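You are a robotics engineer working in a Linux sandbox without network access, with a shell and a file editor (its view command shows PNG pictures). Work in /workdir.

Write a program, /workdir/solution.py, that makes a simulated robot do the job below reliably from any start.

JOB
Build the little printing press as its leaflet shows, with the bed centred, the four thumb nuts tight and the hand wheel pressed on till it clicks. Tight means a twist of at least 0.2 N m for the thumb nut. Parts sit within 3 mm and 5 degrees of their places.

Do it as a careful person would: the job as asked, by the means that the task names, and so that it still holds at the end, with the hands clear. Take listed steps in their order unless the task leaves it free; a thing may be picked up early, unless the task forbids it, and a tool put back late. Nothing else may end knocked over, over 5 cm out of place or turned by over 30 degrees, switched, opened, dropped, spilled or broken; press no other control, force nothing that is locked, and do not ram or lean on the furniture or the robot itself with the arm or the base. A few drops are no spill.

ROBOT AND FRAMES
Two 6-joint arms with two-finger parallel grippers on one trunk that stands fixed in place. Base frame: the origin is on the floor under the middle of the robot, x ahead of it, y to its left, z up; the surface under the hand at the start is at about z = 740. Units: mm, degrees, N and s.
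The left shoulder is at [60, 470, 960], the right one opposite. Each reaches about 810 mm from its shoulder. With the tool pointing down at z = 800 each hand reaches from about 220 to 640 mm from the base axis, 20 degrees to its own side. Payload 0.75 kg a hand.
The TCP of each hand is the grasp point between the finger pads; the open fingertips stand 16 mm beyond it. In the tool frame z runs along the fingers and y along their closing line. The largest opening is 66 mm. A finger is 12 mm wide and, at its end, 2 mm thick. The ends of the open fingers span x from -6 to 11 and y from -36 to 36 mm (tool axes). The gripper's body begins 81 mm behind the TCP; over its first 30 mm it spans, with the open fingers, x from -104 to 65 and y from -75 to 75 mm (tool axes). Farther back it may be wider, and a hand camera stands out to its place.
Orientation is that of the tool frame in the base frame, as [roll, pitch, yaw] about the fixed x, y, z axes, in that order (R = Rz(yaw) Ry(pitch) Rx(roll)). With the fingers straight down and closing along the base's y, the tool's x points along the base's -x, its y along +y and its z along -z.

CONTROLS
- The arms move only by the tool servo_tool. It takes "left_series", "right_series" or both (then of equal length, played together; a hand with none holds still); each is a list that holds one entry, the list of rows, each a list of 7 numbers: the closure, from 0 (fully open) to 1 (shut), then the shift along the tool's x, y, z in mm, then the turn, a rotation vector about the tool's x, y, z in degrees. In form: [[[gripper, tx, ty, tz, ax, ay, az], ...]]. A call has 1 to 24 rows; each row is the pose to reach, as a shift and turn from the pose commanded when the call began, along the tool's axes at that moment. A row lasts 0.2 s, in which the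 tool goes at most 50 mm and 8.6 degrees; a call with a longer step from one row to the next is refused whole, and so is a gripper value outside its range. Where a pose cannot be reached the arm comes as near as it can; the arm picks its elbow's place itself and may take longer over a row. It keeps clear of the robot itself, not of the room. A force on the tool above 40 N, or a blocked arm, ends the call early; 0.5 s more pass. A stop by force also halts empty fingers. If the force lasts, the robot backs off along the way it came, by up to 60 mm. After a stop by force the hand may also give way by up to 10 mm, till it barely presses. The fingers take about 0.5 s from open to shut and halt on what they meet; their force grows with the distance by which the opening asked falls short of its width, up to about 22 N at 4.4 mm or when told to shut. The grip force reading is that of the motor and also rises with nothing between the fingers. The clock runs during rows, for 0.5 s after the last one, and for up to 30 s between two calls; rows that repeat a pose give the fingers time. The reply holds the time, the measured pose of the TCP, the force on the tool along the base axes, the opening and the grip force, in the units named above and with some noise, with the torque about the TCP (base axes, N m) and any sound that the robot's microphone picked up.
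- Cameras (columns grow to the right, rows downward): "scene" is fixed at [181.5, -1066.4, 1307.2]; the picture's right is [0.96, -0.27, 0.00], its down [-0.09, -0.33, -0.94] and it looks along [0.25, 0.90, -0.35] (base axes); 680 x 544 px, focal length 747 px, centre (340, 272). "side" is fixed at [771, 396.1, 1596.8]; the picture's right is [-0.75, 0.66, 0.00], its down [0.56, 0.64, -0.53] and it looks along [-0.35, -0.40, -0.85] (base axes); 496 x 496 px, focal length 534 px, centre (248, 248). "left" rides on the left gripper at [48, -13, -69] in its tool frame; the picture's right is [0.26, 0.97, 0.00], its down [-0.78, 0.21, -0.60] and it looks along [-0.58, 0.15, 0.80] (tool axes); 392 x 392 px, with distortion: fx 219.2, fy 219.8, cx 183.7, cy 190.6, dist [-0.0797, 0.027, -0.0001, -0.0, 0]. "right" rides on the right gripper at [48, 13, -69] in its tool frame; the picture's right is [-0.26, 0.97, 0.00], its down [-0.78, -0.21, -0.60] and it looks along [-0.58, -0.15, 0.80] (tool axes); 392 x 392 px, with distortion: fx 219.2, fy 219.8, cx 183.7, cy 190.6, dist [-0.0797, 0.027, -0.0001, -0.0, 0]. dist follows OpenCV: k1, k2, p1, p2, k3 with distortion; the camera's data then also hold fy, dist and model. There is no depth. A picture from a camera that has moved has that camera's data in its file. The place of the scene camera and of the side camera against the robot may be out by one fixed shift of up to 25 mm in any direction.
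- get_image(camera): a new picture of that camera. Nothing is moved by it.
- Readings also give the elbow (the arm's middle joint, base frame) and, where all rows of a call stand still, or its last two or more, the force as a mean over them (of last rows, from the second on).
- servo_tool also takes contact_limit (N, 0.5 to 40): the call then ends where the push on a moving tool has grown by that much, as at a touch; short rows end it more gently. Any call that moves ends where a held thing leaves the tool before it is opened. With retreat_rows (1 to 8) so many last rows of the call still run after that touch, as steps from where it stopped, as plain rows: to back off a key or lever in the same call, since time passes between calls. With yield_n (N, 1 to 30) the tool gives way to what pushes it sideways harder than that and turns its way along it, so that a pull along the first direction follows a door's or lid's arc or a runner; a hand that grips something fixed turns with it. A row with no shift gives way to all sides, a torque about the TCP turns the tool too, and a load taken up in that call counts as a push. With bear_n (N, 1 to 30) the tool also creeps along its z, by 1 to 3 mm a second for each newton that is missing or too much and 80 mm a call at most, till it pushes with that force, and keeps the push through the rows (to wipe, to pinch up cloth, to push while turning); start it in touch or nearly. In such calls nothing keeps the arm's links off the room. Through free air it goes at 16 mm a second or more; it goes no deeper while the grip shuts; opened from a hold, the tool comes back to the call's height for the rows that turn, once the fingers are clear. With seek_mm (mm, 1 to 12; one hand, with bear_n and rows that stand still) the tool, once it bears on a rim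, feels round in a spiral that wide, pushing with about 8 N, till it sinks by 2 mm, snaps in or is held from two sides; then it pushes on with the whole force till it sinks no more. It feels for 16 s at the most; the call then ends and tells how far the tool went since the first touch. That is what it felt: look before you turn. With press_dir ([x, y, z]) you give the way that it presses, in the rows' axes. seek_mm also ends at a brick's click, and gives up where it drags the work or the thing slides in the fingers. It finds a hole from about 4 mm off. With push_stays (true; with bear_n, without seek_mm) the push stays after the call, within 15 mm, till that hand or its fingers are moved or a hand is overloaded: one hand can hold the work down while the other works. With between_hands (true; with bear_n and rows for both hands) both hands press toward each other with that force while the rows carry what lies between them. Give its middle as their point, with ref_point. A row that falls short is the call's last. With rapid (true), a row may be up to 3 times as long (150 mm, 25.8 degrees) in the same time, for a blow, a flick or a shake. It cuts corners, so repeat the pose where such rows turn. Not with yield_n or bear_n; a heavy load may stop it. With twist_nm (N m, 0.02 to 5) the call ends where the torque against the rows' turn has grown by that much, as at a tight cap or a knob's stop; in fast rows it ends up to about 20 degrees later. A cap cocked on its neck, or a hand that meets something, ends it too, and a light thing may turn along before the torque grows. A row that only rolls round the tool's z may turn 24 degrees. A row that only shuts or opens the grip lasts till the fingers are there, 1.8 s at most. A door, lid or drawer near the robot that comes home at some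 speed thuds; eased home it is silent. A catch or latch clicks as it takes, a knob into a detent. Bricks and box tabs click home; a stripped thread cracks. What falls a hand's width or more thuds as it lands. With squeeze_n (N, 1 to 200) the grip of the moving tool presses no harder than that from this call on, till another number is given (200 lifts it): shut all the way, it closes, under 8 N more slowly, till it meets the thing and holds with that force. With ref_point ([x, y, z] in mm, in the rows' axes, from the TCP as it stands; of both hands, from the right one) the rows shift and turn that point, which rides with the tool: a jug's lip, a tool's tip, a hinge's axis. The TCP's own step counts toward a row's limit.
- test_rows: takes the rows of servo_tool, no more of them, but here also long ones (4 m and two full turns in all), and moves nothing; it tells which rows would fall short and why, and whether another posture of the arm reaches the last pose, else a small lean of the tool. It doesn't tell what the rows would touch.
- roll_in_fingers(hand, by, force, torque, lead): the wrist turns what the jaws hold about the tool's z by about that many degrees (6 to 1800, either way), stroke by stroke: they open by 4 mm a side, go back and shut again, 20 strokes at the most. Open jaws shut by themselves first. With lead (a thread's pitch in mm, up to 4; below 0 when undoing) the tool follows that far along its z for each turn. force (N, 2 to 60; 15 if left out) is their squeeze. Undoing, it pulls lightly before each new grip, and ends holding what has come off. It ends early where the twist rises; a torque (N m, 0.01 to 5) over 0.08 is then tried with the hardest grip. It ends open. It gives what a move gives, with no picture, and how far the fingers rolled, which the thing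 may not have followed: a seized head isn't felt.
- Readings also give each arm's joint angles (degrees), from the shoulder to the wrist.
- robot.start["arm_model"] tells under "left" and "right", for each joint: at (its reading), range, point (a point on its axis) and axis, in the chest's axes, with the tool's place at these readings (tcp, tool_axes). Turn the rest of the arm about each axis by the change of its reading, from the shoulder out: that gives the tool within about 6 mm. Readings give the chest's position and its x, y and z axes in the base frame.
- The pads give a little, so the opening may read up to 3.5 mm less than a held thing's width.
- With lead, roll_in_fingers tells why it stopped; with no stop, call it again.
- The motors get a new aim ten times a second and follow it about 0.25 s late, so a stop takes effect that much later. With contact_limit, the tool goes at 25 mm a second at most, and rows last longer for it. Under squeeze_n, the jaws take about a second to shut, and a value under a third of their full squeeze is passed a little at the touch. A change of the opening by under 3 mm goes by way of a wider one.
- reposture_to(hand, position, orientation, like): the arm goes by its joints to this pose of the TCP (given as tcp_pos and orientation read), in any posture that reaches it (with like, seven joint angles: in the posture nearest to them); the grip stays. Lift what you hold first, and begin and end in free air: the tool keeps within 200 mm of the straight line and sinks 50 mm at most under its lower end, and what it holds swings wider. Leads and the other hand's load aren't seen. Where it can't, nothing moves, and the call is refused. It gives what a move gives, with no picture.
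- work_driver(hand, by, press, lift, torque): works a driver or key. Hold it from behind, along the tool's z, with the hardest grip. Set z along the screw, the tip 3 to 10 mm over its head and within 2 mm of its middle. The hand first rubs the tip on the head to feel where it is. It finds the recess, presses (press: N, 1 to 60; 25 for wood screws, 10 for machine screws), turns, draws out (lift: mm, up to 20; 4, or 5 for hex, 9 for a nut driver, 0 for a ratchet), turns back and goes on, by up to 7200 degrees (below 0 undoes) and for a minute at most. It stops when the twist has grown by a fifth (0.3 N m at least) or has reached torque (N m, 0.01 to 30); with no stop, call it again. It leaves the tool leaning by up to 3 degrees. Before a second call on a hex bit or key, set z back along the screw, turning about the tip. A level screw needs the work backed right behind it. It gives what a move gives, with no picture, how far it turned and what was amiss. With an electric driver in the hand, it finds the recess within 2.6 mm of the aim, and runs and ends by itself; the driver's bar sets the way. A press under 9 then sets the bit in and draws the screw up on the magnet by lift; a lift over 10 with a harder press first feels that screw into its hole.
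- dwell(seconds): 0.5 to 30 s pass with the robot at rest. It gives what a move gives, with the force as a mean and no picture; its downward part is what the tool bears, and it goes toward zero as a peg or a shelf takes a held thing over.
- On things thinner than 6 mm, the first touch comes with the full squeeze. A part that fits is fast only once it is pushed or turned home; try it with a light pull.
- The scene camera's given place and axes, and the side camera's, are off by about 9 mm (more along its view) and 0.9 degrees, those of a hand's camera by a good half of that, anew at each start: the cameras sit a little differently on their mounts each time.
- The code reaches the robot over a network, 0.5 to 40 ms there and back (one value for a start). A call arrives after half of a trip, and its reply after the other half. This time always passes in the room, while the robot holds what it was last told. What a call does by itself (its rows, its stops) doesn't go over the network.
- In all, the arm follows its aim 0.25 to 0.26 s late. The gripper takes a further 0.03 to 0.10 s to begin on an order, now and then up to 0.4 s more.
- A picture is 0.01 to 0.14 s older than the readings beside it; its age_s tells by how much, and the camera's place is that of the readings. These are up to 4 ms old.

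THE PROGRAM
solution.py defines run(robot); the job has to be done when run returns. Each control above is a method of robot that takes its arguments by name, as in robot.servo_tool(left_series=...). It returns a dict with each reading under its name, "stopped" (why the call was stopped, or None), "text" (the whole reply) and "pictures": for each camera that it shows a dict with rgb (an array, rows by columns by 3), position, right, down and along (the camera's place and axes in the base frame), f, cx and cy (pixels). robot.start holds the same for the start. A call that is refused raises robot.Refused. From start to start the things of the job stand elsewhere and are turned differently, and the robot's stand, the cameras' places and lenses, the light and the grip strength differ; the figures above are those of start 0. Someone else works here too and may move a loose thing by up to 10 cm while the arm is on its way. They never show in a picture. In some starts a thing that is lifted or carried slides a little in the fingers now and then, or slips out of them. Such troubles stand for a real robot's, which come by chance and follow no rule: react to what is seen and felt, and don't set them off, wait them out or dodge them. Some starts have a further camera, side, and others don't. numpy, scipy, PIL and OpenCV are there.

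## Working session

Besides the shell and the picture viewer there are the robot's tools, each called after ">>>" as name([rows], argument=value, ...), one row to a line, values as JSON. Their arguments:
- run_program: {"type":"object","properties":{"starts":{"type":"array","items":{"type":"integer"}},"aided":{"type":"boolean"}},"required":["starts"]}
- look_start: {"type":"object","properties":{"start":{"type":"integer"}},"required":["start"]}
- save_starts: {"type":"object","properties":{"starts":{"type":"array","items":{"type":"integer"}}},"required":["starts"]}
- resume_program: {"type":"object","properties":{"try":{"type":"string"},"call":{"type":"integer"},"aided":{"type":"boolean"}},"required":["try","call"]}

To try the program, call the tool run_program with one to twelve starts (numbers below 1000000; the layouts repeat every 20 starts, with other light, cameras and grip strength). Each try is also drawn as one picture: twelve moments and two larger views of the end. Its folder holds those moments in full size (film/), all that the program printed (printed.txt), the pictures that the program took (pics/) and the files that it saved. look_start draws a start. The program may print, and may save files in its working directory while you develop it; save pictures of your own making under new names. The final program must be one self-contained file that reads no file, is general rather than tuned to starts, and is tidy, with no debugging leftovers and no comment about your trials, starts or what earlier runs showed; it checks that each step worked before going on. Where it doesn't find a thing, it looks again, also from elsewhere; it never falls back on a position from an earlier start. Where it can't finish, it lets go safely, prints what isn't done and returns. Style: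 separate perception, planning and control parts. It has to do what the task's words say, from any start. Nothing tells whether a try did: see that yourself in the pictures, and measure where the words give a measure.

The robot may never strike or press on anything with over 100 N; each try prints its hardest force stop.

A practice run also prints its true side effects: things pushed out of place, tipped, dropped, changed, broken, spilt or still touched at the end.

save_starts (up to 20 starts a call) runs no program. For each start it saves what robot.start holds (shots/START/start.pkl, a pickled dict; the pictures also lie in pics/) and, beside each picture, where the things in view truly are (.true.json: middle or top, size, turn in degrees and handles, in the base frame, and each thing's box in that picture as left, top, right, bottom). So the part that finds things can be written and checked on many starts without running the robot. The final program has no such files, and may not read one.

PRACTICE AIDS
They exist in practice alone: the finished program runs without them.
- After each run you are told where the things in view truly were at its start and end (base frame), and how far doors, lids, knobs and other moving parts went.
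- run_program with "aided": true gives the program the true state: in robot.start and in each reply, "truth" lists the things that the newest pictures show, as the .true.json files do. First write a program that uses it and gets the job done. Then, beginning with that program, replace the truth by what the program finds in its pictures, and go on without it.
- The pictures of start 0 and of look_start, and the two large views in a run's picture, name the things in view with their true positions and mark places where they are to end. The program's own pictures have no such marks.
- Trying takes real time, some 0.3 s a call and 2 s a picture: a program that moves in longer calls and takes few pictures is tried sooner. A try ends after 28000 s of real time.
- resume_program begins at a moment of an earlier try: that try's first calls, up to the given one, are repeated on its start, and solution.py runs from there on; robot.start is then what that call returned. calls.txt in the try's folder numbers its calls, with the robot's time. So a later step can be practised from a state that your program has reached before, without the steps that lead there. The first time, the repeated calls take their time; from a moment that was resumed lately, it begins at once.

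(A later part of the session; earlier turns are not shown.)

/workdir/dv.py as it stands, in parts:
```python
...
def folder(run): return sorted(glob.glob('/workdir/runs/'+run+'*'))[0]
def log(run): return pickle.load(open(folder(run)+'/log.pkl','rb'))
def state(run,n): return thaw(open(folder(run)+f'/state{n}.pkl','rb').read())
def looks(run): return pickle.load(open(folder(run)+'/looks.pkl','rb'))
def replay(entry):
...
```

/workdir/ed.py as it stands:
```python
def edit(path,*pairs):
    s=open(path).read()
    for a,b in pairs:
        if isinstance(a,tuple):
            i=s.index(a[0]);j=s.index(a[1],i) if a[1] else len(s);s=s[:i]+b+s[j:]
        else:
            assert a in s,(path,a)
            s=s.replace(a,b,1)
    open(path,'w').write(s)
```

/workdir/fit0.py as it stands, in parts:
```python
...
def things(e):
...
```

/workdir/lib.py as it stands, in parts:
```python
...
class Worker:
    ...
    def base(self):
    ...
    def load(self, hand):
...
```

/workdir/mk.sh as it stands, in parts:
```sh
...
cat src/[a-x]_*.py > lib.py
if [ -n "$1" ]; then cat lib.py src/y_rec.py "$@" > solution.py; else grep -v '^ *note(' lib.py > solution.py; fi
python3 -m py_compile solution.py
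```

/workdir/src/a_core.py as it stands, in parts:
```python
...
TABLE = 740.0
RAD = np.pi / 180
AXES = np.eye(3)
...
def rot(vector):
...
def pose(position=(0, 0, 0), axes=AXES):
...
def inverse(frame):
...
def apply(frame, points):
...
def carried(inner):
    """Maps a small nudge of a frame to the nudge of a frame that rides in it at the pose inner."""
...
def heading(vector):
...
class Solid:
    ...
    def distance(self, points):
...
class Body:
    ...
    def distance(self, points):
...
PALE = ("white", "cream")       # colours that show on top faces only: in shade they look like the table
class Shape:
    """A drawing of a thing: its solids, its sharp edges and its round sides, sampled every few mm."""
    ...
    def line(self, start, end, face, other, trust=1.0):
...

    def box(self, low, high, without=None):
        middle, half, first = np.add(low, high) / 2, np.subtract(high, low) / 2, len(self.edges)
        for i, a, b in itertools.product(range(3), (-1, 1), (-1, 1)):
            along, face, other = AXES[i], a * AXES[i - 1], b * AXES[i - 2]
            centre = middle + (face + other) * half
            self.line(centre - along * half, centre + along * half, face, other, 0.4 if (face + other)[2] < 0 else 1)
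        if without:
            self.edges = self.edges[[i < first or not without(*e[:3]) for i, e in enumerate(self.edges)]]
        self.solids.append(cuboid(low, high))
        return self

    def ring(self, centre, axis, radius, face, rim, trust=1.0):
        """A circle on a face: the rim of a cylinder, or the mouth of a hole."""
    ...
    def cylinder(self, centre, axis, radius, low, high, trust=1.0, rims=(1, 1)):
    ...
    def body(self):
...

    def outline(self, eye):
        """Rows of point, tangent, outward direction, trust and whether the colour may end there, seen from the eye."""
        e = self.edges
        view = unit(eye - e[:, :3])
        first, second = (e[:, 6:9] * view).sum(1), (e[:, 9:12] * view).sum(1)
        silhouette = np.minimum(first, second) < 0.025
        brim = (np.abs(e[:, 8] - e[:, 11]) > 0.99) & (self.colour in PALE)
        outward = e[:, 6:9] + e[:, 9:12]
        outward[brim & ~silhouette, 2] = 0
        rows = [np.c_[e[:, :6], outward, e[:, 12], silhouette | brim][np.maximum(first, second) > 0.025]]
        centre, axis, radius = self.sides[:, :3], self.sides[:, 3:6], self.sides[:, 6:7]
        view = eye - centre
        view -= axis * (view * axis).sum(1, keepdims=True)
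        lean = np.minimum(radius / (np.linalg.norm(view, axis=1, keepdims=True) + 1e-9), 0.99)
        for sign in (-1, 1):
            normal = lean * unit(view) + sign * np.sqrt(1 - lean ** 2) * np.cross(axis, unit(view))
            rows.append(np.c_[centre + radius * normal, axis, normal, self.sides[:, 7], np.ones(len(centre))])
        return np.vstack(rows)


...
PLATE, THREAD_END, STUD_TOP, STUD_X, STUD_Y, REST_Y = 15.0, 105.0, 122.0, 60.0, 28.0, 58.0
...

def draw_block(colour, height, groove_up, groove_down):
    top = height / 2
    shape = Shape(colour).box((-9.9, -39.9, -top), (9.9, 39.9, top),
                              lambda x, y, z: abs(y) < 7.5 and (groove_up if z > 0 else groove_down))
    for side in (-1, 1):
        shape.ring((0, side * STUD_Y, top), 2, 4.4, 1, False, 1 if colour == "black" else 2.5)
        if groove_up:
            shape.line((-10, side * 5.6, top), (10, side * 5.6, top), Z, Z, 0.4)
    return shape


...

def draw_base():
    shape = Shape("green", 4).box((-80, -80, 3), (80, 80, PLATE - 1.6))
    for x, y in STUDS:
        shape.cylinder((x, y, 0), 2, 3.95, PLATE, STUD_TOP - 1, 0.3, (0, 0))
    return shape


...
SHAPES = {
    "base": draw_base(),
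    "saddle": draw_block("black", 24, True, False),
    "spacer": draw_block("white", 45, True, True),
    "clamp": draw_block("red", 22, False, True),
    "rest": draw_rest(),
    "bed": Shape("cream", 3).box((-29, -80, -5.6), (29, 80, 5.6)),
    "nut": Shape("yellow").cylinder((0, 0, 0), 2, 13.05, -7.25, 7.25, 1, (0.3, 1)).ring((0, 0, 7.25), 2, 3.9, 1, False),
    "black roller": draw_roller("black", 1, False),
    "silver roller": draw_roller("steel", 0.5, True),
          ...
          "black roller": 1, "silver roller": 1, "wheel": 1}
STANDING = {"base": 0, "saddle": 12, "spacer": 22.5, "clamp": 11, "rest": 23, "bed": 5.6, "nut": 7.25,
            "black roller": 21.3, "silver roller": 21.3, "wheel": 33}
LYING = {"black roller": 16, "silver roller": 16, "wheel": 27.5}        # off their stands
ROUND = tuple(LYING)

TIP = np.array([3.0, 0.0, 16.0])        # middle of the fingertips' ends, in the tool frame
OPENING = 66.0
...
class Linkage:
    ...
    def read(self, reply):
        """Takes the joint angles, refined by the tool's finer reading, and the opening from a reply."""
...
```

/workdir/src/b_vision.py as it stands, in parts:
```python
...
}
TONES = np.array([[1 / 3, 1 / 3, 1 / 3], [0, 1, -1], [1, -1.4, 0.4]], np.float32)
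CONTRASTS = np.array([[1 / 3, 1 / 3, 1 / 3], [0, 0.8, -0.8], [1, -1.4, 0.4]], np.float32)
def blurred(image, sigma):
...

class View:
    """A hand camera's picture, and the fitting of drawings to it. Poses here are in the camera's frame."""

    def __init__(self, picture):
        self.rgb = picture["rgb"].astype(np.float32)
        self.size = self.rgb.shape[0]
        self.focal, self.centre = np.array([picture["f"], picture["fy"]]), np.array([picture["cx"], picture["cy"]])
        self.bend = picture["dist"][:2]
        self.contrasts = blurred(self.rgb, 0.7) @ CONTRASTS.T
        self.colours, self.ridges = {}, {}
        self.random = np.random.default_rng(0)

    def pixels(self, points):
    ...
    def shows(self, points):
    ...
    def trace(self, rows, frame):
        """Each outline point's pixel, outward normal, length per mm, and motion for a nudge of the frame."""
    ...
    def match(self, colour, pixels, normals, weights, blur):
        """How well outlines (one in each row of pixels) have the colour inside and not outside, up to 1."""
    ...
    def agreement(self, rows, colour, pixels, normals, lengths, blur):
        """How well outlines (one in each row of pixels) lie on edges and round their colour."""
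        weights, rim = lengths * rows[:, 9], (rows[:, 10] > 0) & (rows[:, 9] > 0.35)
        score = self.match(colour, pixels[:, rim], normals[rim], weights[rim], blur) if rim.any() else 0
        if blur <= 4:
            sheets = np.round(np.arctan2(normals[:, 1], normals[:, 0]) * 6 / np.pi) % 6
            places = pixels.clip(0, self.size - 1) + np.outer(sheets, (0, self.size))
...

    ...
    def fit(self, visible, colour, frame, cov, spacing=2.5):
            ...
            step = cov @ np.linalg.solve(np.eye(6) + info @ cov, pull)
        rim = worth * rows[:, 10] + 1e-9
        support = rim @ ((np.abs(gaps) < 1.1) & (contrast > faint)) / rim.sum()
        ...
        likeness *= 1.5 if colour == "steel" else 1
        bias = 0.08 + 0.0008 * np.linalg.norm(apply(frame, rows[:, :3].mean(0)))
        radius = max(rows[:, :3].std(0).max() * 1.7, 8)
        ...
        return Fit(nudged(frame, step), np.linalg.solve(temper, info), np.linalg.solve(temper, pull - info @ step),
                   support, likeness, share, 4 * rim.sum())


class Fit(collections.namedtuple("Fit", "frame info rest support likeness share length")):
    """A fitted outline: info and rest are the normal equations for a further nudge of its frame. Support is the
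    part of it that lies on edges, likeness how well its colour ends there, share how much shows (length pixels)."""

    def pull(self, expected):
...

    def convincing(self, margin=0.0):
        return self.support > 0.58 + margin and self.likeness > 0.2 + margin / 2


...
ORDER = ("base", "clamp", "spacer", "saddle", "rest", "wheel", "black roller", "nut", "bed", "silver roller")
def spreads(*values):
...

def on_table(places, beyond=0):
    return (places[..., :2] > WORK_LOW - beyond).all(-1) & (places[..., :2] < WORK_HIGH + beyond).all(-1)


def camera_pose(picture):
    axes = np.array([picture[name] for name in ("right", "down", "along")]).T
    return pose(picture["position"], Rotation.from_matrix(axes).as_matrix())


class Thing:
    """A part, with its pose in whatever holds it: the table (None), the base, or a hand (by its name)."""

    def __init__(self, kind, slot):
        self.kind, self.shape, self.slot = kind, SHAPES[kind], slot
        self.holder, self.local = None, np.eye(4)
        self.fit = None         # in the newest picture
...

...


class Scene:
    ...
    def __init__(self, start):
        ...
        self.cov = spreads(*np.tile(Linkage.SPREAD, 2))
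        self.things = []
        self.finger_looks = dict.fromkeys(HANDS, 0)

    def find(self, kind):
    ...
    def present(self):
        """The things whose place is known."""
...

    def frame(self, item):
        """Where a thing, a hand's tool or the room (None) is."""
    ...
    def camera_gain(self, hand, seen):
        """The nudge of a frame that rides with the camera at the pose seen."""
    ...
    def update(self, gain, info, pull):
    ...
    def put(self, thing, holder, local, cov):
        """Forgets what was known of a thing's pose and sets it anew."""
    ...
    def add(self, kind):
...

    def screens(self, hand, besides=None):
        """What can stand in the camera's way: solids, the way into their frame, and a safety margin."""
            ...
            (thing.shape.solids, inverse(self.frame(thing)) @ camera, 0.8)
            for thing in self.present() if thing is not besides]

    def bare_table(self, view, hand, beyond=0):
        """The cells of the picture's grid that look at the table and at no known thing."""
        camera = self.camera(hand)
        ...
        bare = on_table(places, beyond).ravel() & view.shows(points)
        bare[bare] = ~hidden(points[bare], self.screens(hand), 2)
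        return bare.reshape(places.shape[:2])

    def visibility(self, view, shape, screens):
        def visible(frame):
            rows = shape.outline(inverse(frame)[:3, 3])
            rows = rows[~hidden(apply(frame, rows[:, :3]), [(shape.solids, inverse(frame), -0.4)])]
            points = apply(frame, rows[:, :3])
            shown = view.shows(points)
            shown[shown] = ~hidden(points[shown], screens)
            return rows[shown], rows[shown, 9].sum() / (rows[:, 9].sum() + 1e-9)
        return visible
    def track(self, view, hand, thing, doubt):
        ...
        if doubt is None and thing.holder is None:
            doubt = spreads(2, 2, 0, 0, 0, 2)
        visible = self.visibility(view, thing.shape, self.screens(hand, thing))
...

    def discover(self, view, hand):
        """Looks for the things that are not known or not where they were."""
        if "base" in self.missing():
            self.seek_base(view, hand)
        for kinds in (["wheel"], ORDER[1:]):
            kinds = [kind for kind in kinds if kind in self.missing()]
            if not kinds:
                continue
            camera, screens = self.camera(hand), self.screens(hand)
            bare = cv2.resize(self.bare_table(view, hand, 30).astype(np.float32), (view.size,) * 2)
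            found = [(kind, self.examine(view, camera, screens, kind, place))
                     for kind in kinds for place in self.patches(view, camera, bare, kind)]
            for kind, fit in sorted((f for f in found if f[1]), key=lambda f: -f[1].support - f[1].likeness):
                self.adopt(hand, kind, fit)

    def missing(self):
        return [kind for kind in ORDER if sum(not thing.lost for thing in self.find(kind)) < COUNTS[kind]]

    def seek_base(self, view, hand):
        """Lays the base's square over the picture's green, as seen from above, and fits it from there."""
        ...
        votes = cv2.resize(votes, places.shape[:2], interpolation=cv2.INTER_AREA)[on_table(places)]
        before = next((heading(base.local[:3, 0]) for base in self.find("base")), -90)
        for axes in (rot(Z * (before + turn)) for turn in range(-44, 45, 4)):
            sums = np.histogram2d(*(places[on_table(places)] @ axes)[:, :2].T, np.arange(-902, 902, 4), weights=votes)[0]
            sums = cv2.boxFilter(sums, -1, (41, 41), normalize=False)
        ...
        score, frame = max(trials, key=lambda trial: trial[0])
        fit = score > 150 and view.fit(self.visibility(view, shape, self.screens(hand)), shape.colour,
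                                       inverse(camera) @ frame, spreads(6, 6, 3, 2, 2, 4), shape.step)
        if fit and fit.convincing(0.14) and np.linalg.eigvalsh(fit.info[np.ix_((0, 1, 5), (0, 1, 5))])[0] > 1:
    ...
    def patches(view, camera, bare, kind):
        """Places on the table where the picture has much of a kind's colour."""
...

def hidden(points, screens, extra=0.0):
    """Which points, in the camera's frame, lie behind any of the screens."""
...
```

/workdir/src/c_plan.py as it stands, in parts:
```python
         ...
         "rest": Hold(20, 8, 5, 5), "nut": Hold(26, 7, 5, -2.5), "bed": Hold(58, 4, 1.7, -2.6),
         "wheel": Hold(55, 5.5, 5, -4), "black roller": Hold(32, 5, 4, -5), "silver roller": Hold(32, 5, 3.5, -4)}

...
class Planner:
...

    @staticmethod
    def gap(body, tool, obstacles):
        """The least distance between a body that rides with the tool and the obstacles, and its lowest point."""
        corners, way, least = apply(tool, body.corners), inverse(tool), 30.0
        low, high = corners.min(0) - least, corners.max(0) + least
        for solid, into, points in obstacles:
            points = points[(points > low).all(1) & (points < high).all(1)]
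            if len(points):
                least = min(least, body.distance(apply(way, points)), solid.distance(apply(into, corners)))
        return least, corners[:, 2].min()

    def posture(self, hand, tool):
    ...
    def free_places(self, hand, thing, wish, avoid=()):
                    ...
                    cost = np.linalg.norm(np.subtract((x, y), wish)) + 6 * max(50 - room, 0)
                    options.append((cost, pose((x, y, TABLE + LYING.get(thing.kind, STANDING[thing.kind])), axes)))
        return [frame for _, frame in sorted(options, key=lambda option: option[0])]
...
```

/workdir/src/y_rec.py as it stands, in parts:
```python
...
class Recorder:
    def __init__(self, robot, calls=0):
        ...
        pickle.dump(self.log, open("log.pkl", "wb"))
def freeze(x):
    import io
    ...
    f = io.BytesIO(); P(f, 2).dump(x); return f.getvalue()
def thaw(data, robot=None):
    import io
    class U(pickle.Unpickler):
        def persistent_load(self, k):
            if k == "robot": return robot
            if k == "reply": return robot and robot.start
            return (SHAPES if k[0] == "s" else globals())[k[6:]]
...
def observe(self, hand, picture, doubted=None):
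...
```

```bash
cd /workdir && cp -r src src_v1 && python3 - <<'E'
from ed import edit
edit('src/a_core.py',
("centre + along * half, face, other, 0.4 if (face + other)[2] < 0 else 1)","centre + along * half, face, other)"),
("""    def box(self, low, high, without=None):""","""    def groove(self, level, half_width, radius):
        \"\"\"A half-round groove along x in the top or bottom face.\"\"\"
        normal, angles = np.sign(level) * Z, np.linspace(0, np.pi, 10)[:, None]
        for side in (-1, 1):
            self.line((-half_width, side * radius, level), (half_width, side * radius, level), normal, normal, 0.8)
            arc = (side * half_width, 0, level) + radius * (np.cos(angles) * Y - np.sin(angles) * normal)
            for start, end in zip(arc[:-1], arc[1:]):
                self.line(start, end, side * X, side * X)

    def box(self, low, high, without=None):"""),
('''    def outline(self, eye):
        """Rows of point, tangent, outward direction, trust and whether the colour may end there, seen from the eye."""
        e = self.edges
''','''    def outline(self, frame, up):
        """Rows of point, tangent, outward direction, trust and whether the colour may end there. The shape's frame
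        and the way up are given in the axes of the camera that sees it."""
        e, eye, up = self.edges, inverse(frame)[:3, 3], up @ frame[:3, :3]
'''),
(('        brim = (np.abs(e[:, 8]','        centre, axis, radius = self.sides'),'''        brim = (np.abs((e[:, 6:9] - e[:, 9:12]) @ up) > 0.9) & (self.colour in PALE)
        outward = e[:, 6:9] + e[:, 9:12]
        trust = e[:, 12] * np.where(outward @ up < -0.9, 0.4, 1)
        outward -= np.outer(outward @ up * (brim & ~silhouette), up)
        rows = [np.c_[e[:, :6], outward, trust, silhouette | brim][np.maximum(first, second) > 0.025]]
'''),
(('def draw_block(','def draw_base'),'''def draw_block(colour, height, grooves):
    top = height / 2
    shape = Shape(colour).box((-9.9, -39.9, -top), (9.9, 39.9, top), lambda x, y, z: abs(y) < 7.5 and np.sign(z) in grooves)
    for y, face in itertools.product((-STUD_Y, STUD_Y), (-1, 1)):
        shape.ring((0, y, face * top), 2, 4.4, face, False, 1.5 if colour == "black" else 2.5)
    for face in grooves:
        shape.groove(face * top, 9.9, 5.6)
    return shape


def draw_rest():
    shape = Shape("grey").box((-9.9, -35.9, -23), (9.9, 35.9, 17), lambda x, y, z: z > 15 and abs(y) > 30)
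    for side, (low, high) in ((-1, (-35.9, -32)), (1, (32, 35.9))):
        shape.box((-9.9, low, 17), (9.9, high, 23), lambda x, y, z: z < 17.1).ring((0, side * 20, -23), 2, 3.3, -1, False)
    return shape


def draw_nut():
    shape = Shape("yellow").cylinder((0, 0, 0), 2, 13.25, -6.1, 6.1)
    return shape.ring((0, 0, 6.5), 2, 3.9, 1, False).ring((0, 0, -6.5), 2, 3.9, -1, False)


'''),
('24, True, False)','24, (1,))'),('45, True, True)','45, (-1, 1))'),('22, False, True)','22, (-1,))'),
(('    "nut": Shape("yellow")','    "black roller": draw'),'    "nut": draw_nut(),\n'),
('"nut": 7.25,','"nut": 7,'),
(('LYING = {','TIP = np.array'),'''ROUND = ("black roller", "silver roller", "wheel")      # these start on stands
BLOCKS = ("saddle", "spacer", "clamp", "rest")

# The ways in which a part can lie on the table, as turns from upright; half a turn about z covers all of each.
ON_END, TURNED = X * 90, Z * 180
LIES = {kind: [] for kind in SHAPES} | dict.fromkeys(BLOCKS, [Y * 90, Y * -90, Y * 180, ON_END, -ON_END])
LIES |= {"spacer": [Y * 90, ON_END], "nut": [ON_END], "wheel": [TURNED, ON_END, -ON_END], "silver roller": [TURNED]}
LIES = {kind: [AXES] + [rot(turn) for turn in turns] for kind, turns in LIES.items()}


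def resting_height(kind, axes):
    """The height of a part's middle when it lies on the table with these axes."""
    if axes[2, 2] > 0.9 and kind not in ROUND:
        return STANDING[kind]
    return 0.1 - (SHAPES[kind].body.corners @ axes[2]).min()


'''))
edit('src/b_vision.py',
('''    def __init__(self, picture):
        self.rgb''','''    def __init__(self, picture):
        self.up = camera_pose(picture)[2, :3]
        self.rgb'''),
('''class View:''','''def camera_pose(picture):
    axes = np.array([picture[name] for name in ("right", "down", "along")]).T
    return pose(picture["position"], Rotation.from_matrix(axes).as_matrix())


def coloured(rows, colour):
    """Which rows of an outline bound the colour. Those with little trust are on bare steel."""
    return (rows[:, 10] > 0) & ((rows[:, 9] > 0.35) | (colour == "steel"))


class View:'''),
('''def camera_pose(picture):
    axes = np.array([picture[name] for name in ("right", "down", "along")]).T
    return pose(picture["position"], Rotation.from_matrix(axes).as_matrix())


class Thing''','class Thing'),
('(rows[:, 10] > 0) & (rows[:, 9] > 0.35)\n        score = self.match','coloured(rows, colour)\n        score = self.match'),
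(('        rim = worth * rows[:, 10] + 1e-9','        bias = 0.08'),'''        rim, found = worth * rows[:, 10] + 1e-9, (np.abs(gaps) < 1.1) & (contrast > faint)
        likeness = max(self.match(colour, pixels[None], normals, rim * coloured(rows, colour) + 1e-9, blur)[0] for blur in (1, 2))
        likeness *= 1.3 if colour == "steel" else 1
'''),
('support, likeness, share, 4 * rim.sum())','rim @ found / rim.sum(), likeness, share, 4 * rim.sum(), worth @ (2 * found - 1))'),
('"frame info rest support likeness share length")','"frame info rest support likeness share length merit")'),
('''how much shows (length pixels)."""''','''how much shows (length pixels),
    and merit what the picture confirms of all its lines, less what it does not."""'''),
('''        return self.support > 0.58 + margin and self.likeness > 0.2 + margin / 2''','''        return self.support > 0.58 + margin * (1.4 - 1.5 * self.likeness) and self.likeness > 0.2 + margin / 2'''),
('''        self.things = []
''','''        self.things, self.stands = [], []
        self.hints = []         # kinds and places at which a closer look may pay
'''),
('''    def frame(self, item):''','''    def riders(self, holder):
        return [thing for thing in self.things if thing.holder is holder]

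    def frame(self, item):'''),
('''    def visibility(self, view, shape, screens):
        def visible(frame):
            rows = shape.outline(inverse(frame)[:3, 3])
            rows = rows[~hidden(apply(frame, rows[:, :3]), [(shape.solids, inverse(frame), -0.4)])]
            points = apply(frame, rows[:, :3])
            shown = view.shows(points)
            shown[shown] = ~hidden(points[shown], screens)
''','''    @staticmethod
    def visibility(view, shape, screens, riders=()):
        """A function that gives, for a frame, the rows of the shape's outline that show and their share of it."""
        def visible(frame):
            rows = shape.outline(frame, view.up)
            rows = rows[~hidden(apply(frame, rows[:, :3]), [(shape.solids, inverse(frame), -0.4)])]
            points = apply(frame, rows[:, :3])
            shown = view.shows(points)
            own = [(rider.shape.solids, inverse(frame @ rider.local), 0.8) for rider in riders]
            shown[shown] = ~hidden(points[shown], screens + own)
'''),
(('    def discover(self','    def missing'),'''    def discover(self, view, hand):
        """Looks for the things that are not known or not where they were."""
        if "base" in self.missing():
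            self.seek_base(view, hand)
        for kinds in (["wheel"], ORDER[1:]):
            found = [(kind, self.examine(view, hand, kind, ray))
                     for kind in kinds if kind in self.missing() for ray in self.patches(view, hand, kind)]
            for kind, fit in sorted((f for f in found if f[1]), key=lambda f: -f[1].support - f[1].likeness):
                near = np.linalg.norm(fit.frame[:3, 3]) < 240 or len(LIES[kind]) == 1 or not self.strayed(kind)
                if near and fit.share > 0.7 and fit.convincing(0.14):
                    self.adopt(hand, kind, fit)
                elif fit.support > 0.5 and fit.likeness > 0.3 and self.vacant(kind, self.camera(hand) @ fit.frame):
                    self.hints.append((kind, (self.camera(hand) @ fit.frame)[:3, 3]))
        self.hints = [hint for hint in self.hints if hint[0] in self.missing()]

    def strayed(self, kind):
        return [thing for thing in self.find(kind) if thing.lost]

'''),
(('        before = next((heading(base','        for axes in (rot(Z * (before'),'''        before = next((heading(base.local[:3, 0]) for base in self.find("base")), -90)
        riders = [rider for base in self.find("base") for rider in self.riders(base)]
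'''),
('self.visibility(view, shape, self.screens(hand)), shape.colour,\n                                       inverse(camera) @ frame','self.visibility(view, shape, self.screens(hand), riders), shape.colour,\n                                       inverse(camera) @ frame'),
(('    @staticmethod\n    def patches','def hidden('),'''    def patches(self, view, hand, kind):
        """Rays, in base axes, to where the picture has much of a kind's colour and nothing known accounts for it."""
        camera, colour = self.camera(hand), SHAPES[kind].colour
        alike = next((group for group in ALIKE if colour in group), (colour,))
        bare = self.bare_table(view, hand, 30, alike if self.strayed(kind) else None).astype(np.float32)
        image = blurred(view.colour(colour, 1) * cv2.resize(bare, (view.size,) * 2), 12 if kind == "bed" else 4)
        peaks = np.argwhere((image >= cv2.dilate(image, np.ones((21, 21)))) & (image > 0.3))
        rays = []
        for row, column in sorted(peaks, key=lambda p: -image[p[0], p[1]])[:6]:
            ray = camera[:3, :3] @ view.rays(np.array([[column, row]], float))[0]
            ray *= (TABLE + 20 - camera[2, 3]) / min(ray[2], -1e-3)
            if np.linalg.norm(ray) < 470 and all(np.linalg.norm(ray - other) > 25 for other in rays):
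                rays.append(ray)
        return rays

    def examine(self, view, hand, kind, ray):
        """The best fit of a kind of thing along a ray. One that has strayed may lie in any way, and on other things."""
        camera, shape, strayed = self.camera(hand), SHAPES[kind], self.strayed(kind)
        visible, fits = self.visibility(view, shape, self.screens(hand)), []
        for lie in LIES[kind] if strayed else [AXES]:
            score, seen = self.rough_match(view, camera, kind, lie, resting_height(kind, lie) if strayed else STANDING[kind], ray)
            if score > 0.12:
                gain = self.camera_gain(hand, seen)
                slack = spreads(4, 4, 7, 5, 5, 5) if strayed else spreads(3, 3, 2, 1, 1, 5)
                slack = carried(pose(axes=lie)) @ slack @ carried(pose(axes=lie)).T + gain @ self.cov @ gain.T / 2
                fits.append(view.fit(visible, shape.colour, seen, slack, shape.step))
        return max(filter(None, fits), key=lambda fit: fit.merit, default=None)

    @staticmethod
    def rough_match(view, camera, kind, lie, height, ray):
        """Tries a part that lies one way in all turns and at all places near a ray; gives the best score and frame."""
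        shape, trials = SHAPES[kind], []
        corners = shape.solids[0].corners @ lie.T
        place = camera[:3, 3] + ray * (TABLE + height + 0.5 * corners[:, 2].max() - camera[2, 3]) / ray[2]
        shifts = np.array(list(itertools.product(np.linspace(-1, 1, 11), np.linspace(-1, 1, 15), [0])))
        shifts = (shifts * (np.ptp(corners, axis=0) * 0.4 + 4)) @ lie
        for yaw in range(96, 270, 12) if np.ptp(np.ptp(corners[:, :2], axis=0)) > 1 else [0]:
            seen = inverse(camera) @ pose((*place[:2], TABLE + height), rot(Z * yaw) @ lie)
            rows = shape.outline(seen, view.up)
            rows = rows[coloured(rows, shape.colour)]
            rows = rows[::len(rows) // 60 + 1]
            _, normals, lengths, _ = view.trace(rows, seen)
            scores = view.match(shape.colour, view.pixels(apply(seen, rows[:, :3] + shifts[:, None])), normals,
                                lengths * rows[:, 9].clip(0.4, 1), 2)
            trials.append((scores.max(), seen @ pose(shifts[scores.argmax()])))
        return max(trials, key=lambda trial: trial[0])

    def vacant(self, kind, frame):
        """Whether a part could be at this frame: on the table, and not inside a known thing."""
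        core = apply(frame, SHAPES[kind].solids[0].corners * np.array([0.6, 0.3, 0])[:, None, None]).reshape(-1, 3)
        return on_table(frame[:3, 3]) and all(thing.shape.solids[0].distance(apply(inverse(self.frame(thing)), core)).min() > 0
                                              for thing in self.present())

    def adopt(self, hand, kind, fit):
        """Takes a fitted thing into the scene, as lying on the table unless the fit says otherwise."""
        camera, strayed = self.camera(hand), self.strayed(kind)
        frame = camera @ fit.frame
        lie = max(LIES[kind], key=lambda axes: axes[2] @ frame[2, :3])
        height, ray = resting_height(kind, lie) if strayed else STANDING[kind], frame[:3, 3] - camera[:3, 3]
        tilt = np.cross(frame[:3, :3] @ lie[2], Z) / RAD
        slack = (1.5 if kind in ROUND else 0.2) * np.ones(3)
        if strayed and kind != "base" and (kind in ROUND or np.linalg.norm(tilt) > 6 or frame[2, 3] > TABLE + height + 6):
            slack = (3, 4, 4)
        else:
            frame = pose(frame[:3, 3] + ray * (TABLE + height - frame[2, 3]) / ray[2], rot(tilt) @ frame[:3, :3])
        if kind not in self.missing() or not self.vacant(kind, frame):
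            return
        thing = min(strayed, key=lambda t: np.linalg.norm(t.local[:3, 3] - frame[:3, 3])) if strayed else self.add(kind)
        if kind in ROUND and not strayed:
            self.stands.append(frame[:3, 3])
        self.put(thing, None, frame, upright_spreads(frame, 40, 40, *slack, 20))
        seen = inverse(camera) @ frame
        self.update(self.gain(thing) - self.camera_gain(hand, seen), fit.info, fit.pull(seen))
        thing.fit = fit


'''),
('''def on_table(''','''def upright_spreads(frame, *values):
    """Spreads along and about the base axes, as the covariance of a frame's own nudge."""
    turn = carried(pose(axes=frame[:3, :3]))
    return turn @ spreads(*values) @ turn.T


def on_table('''),
('''                slack = spreads(4, 4, 7, 5, 5, 5) if strayed else spreads(3, 3, 2, 1, 1, 5)
                slack = carried(pose(axes=lie)) @ slack @ carried(pose(axes=lie)).T + gain @ self.cov @ gain.T / 2
                fits.append(view.fit(visible, shape.colour, seen, slack, shape.step))''','''                slack = upright_spreads(lie, *((4, 4, 7, 5, 5, 5) if strayed else (3, 3, 2, 1, 1, 5)))
                fits.append(view.fit(visible, shape.colour, seen, slack + gain @ self.cov @ gain.T / 2, shape.step))'''),
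('''    def screens(self, hand, besides=None):''','''    def screens(self, hand, besides=None, colours=None):'''),
('for thing in self.present() if thing is not besides]','for thing in self.present() if thing is not besides and (colours is None or thing.shape.colour in colours)]'),
('''    def bare_table(self, view, hand, beyond=0):
        """The cells of the picture's grid that look at the table and at no known thing."""''','''    def bare_table(self, view, hand, beyond=0, colours=None):
        """The cells of the picture's grid that look at the table and at no known thing (of these colours)."""'''),
('~hidden(points[bare], self.screens(hand), 2)','~hidden(points[bare], self.screens(hand, None, colours), 2)'),
('doubt = spreads(2, 2, 0, 0, 0, 2)','doubt = upright_spreads(thing.local, 2, 2, 0, 0, 0, 2)'),
('TONES = np','ALIKE = [("black", "grey", "steel", "white", "cream")]\nTONES = np'))
s=open('src/b_vision.py').read().replace('ALIKE = [("black", "grey", "steel", "white", "cream")]','NEUTRAL = ("black", "grey", "steel", "white", "cream")').replace('alike = next((group for group in ALIKE if colour in group), (colour,))','alike = NEUTRAL if colour in NEUTRAL else (colour,)');open('src/b_vision.py','w').write(s)
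edit('src/y_rec.py',('''def thaw(data, robot=None):''','''def thaw(data, robot=None):
    x = _thaw(data, robot); S = x[0] if isinstance(x, tuple) else x.scene
    if not hasattr(S, "hints"): S.hints, S.stands = [], []
    return x
def _thaw(data, robot=None):'''),('''            if k == "reply"''','''            if k == "class:Fit": return OldFit
            if k == "reply"'''),('def freeze(x):','''class OldFit:
    def __new__(cls, *a): return Fit(*(a + (0,))[:8])
def freeze(x):'''))
E
cat > tv.py <<'E'
from dv import *
for run in sorted(sum((glob.glob('runs/'+p+'*') for p in sys.argv[1:]),[])):
    K=pickle.load(open(run+'/looks.pkl','rb'))[:12];S,_=thaw(K[0][3]);t0=time.time();L=pickle.load(open(run+'/log.pkl','rb'))
    for n,h,p,d in K:
        for k in S.linkages.values(): k.read(L[n-1][2])
        S.observe(h,p)
    print(run[5:],'%.0fs'%(time.time()-t0),'missing',S.missing(),[t for t in S.things if t.lost],'hints',[(k,p[:2].round()) for k,p in S.hints][:5],'odd',[(t,t.local[:3,3].round()) for t in S.things if t.local[2,2]<.99],[S.frame(t)[:2,3].round() for k in('black roller','silver roller') for t in S.find(k)])
E
sed -i 's/LYING.get(thing.kind, STANDING\[thing.kind\])/STANDING[thing.kind]/' src/c_plan.py; ./mk.sh t1.py; python3 tv.py 018 019 2>&1 | sed 's/array//g' | cut -c1-330
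```

```text
018_start40 22s missing [] [] hints [] odd [] [([ 613., -153.]), ([ 678., -153.])]
018_start41 17s missing ['clamp'] [] hints [('clamp', ([ 388., -209.])), ('clamp', ([ 388., -209.])), ('clamp', ([ 390., -207.])), ('clamp', ([ 390., -207.]))] odd [] [([ 617., -154.]), ([ 682., -154.])]
018_start42 14s missing [] [] hints [] odd [] [([ 610., -152.]), ([ 676., -152.])]
018_start54 15s missing [] [] hints [] odd [] [([ 624., -139.]), ([ 689., -139.])]
019_start42 16s missing [] [] hints [] odd [] [([ 616., -151.]), ([ 681., -151.])]
019_start43 16s missing ['silver roller'] [] hints [('silver roller', ([713., -17.])), ('silver roller', ([712., 221.])), ('silver roller', ([ 542., -331.])), ('silver roller', ([ 679., -156.])), ('silver roller', ([705., -27.]))] odd [] [([ 610., -153.])]
019_start46 14s missing [] [] hints [] odd [] [([ 618., -145.]), ([ 683., -145.])]
019_start50 18s missing ['clamp'] [] hints [('clamp', ([ 417., -223.])), ('clamp', ([ 412., -224.])), ('clamp', ([ 410., -225.])), ('clamp', ([ 410., -224.]))] odd [] [([ 623., -147.]), ([ 688., -147.])]
019_start51 16s missing ['saddle'] [] hints [('saddle', ([358.,  -3.])), ('saddle', ([357.,  -0.])), ('saddle', ([359.,  -2.]))] odd [] [([ 607., -162.]), ([ 672., -163.])]
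```

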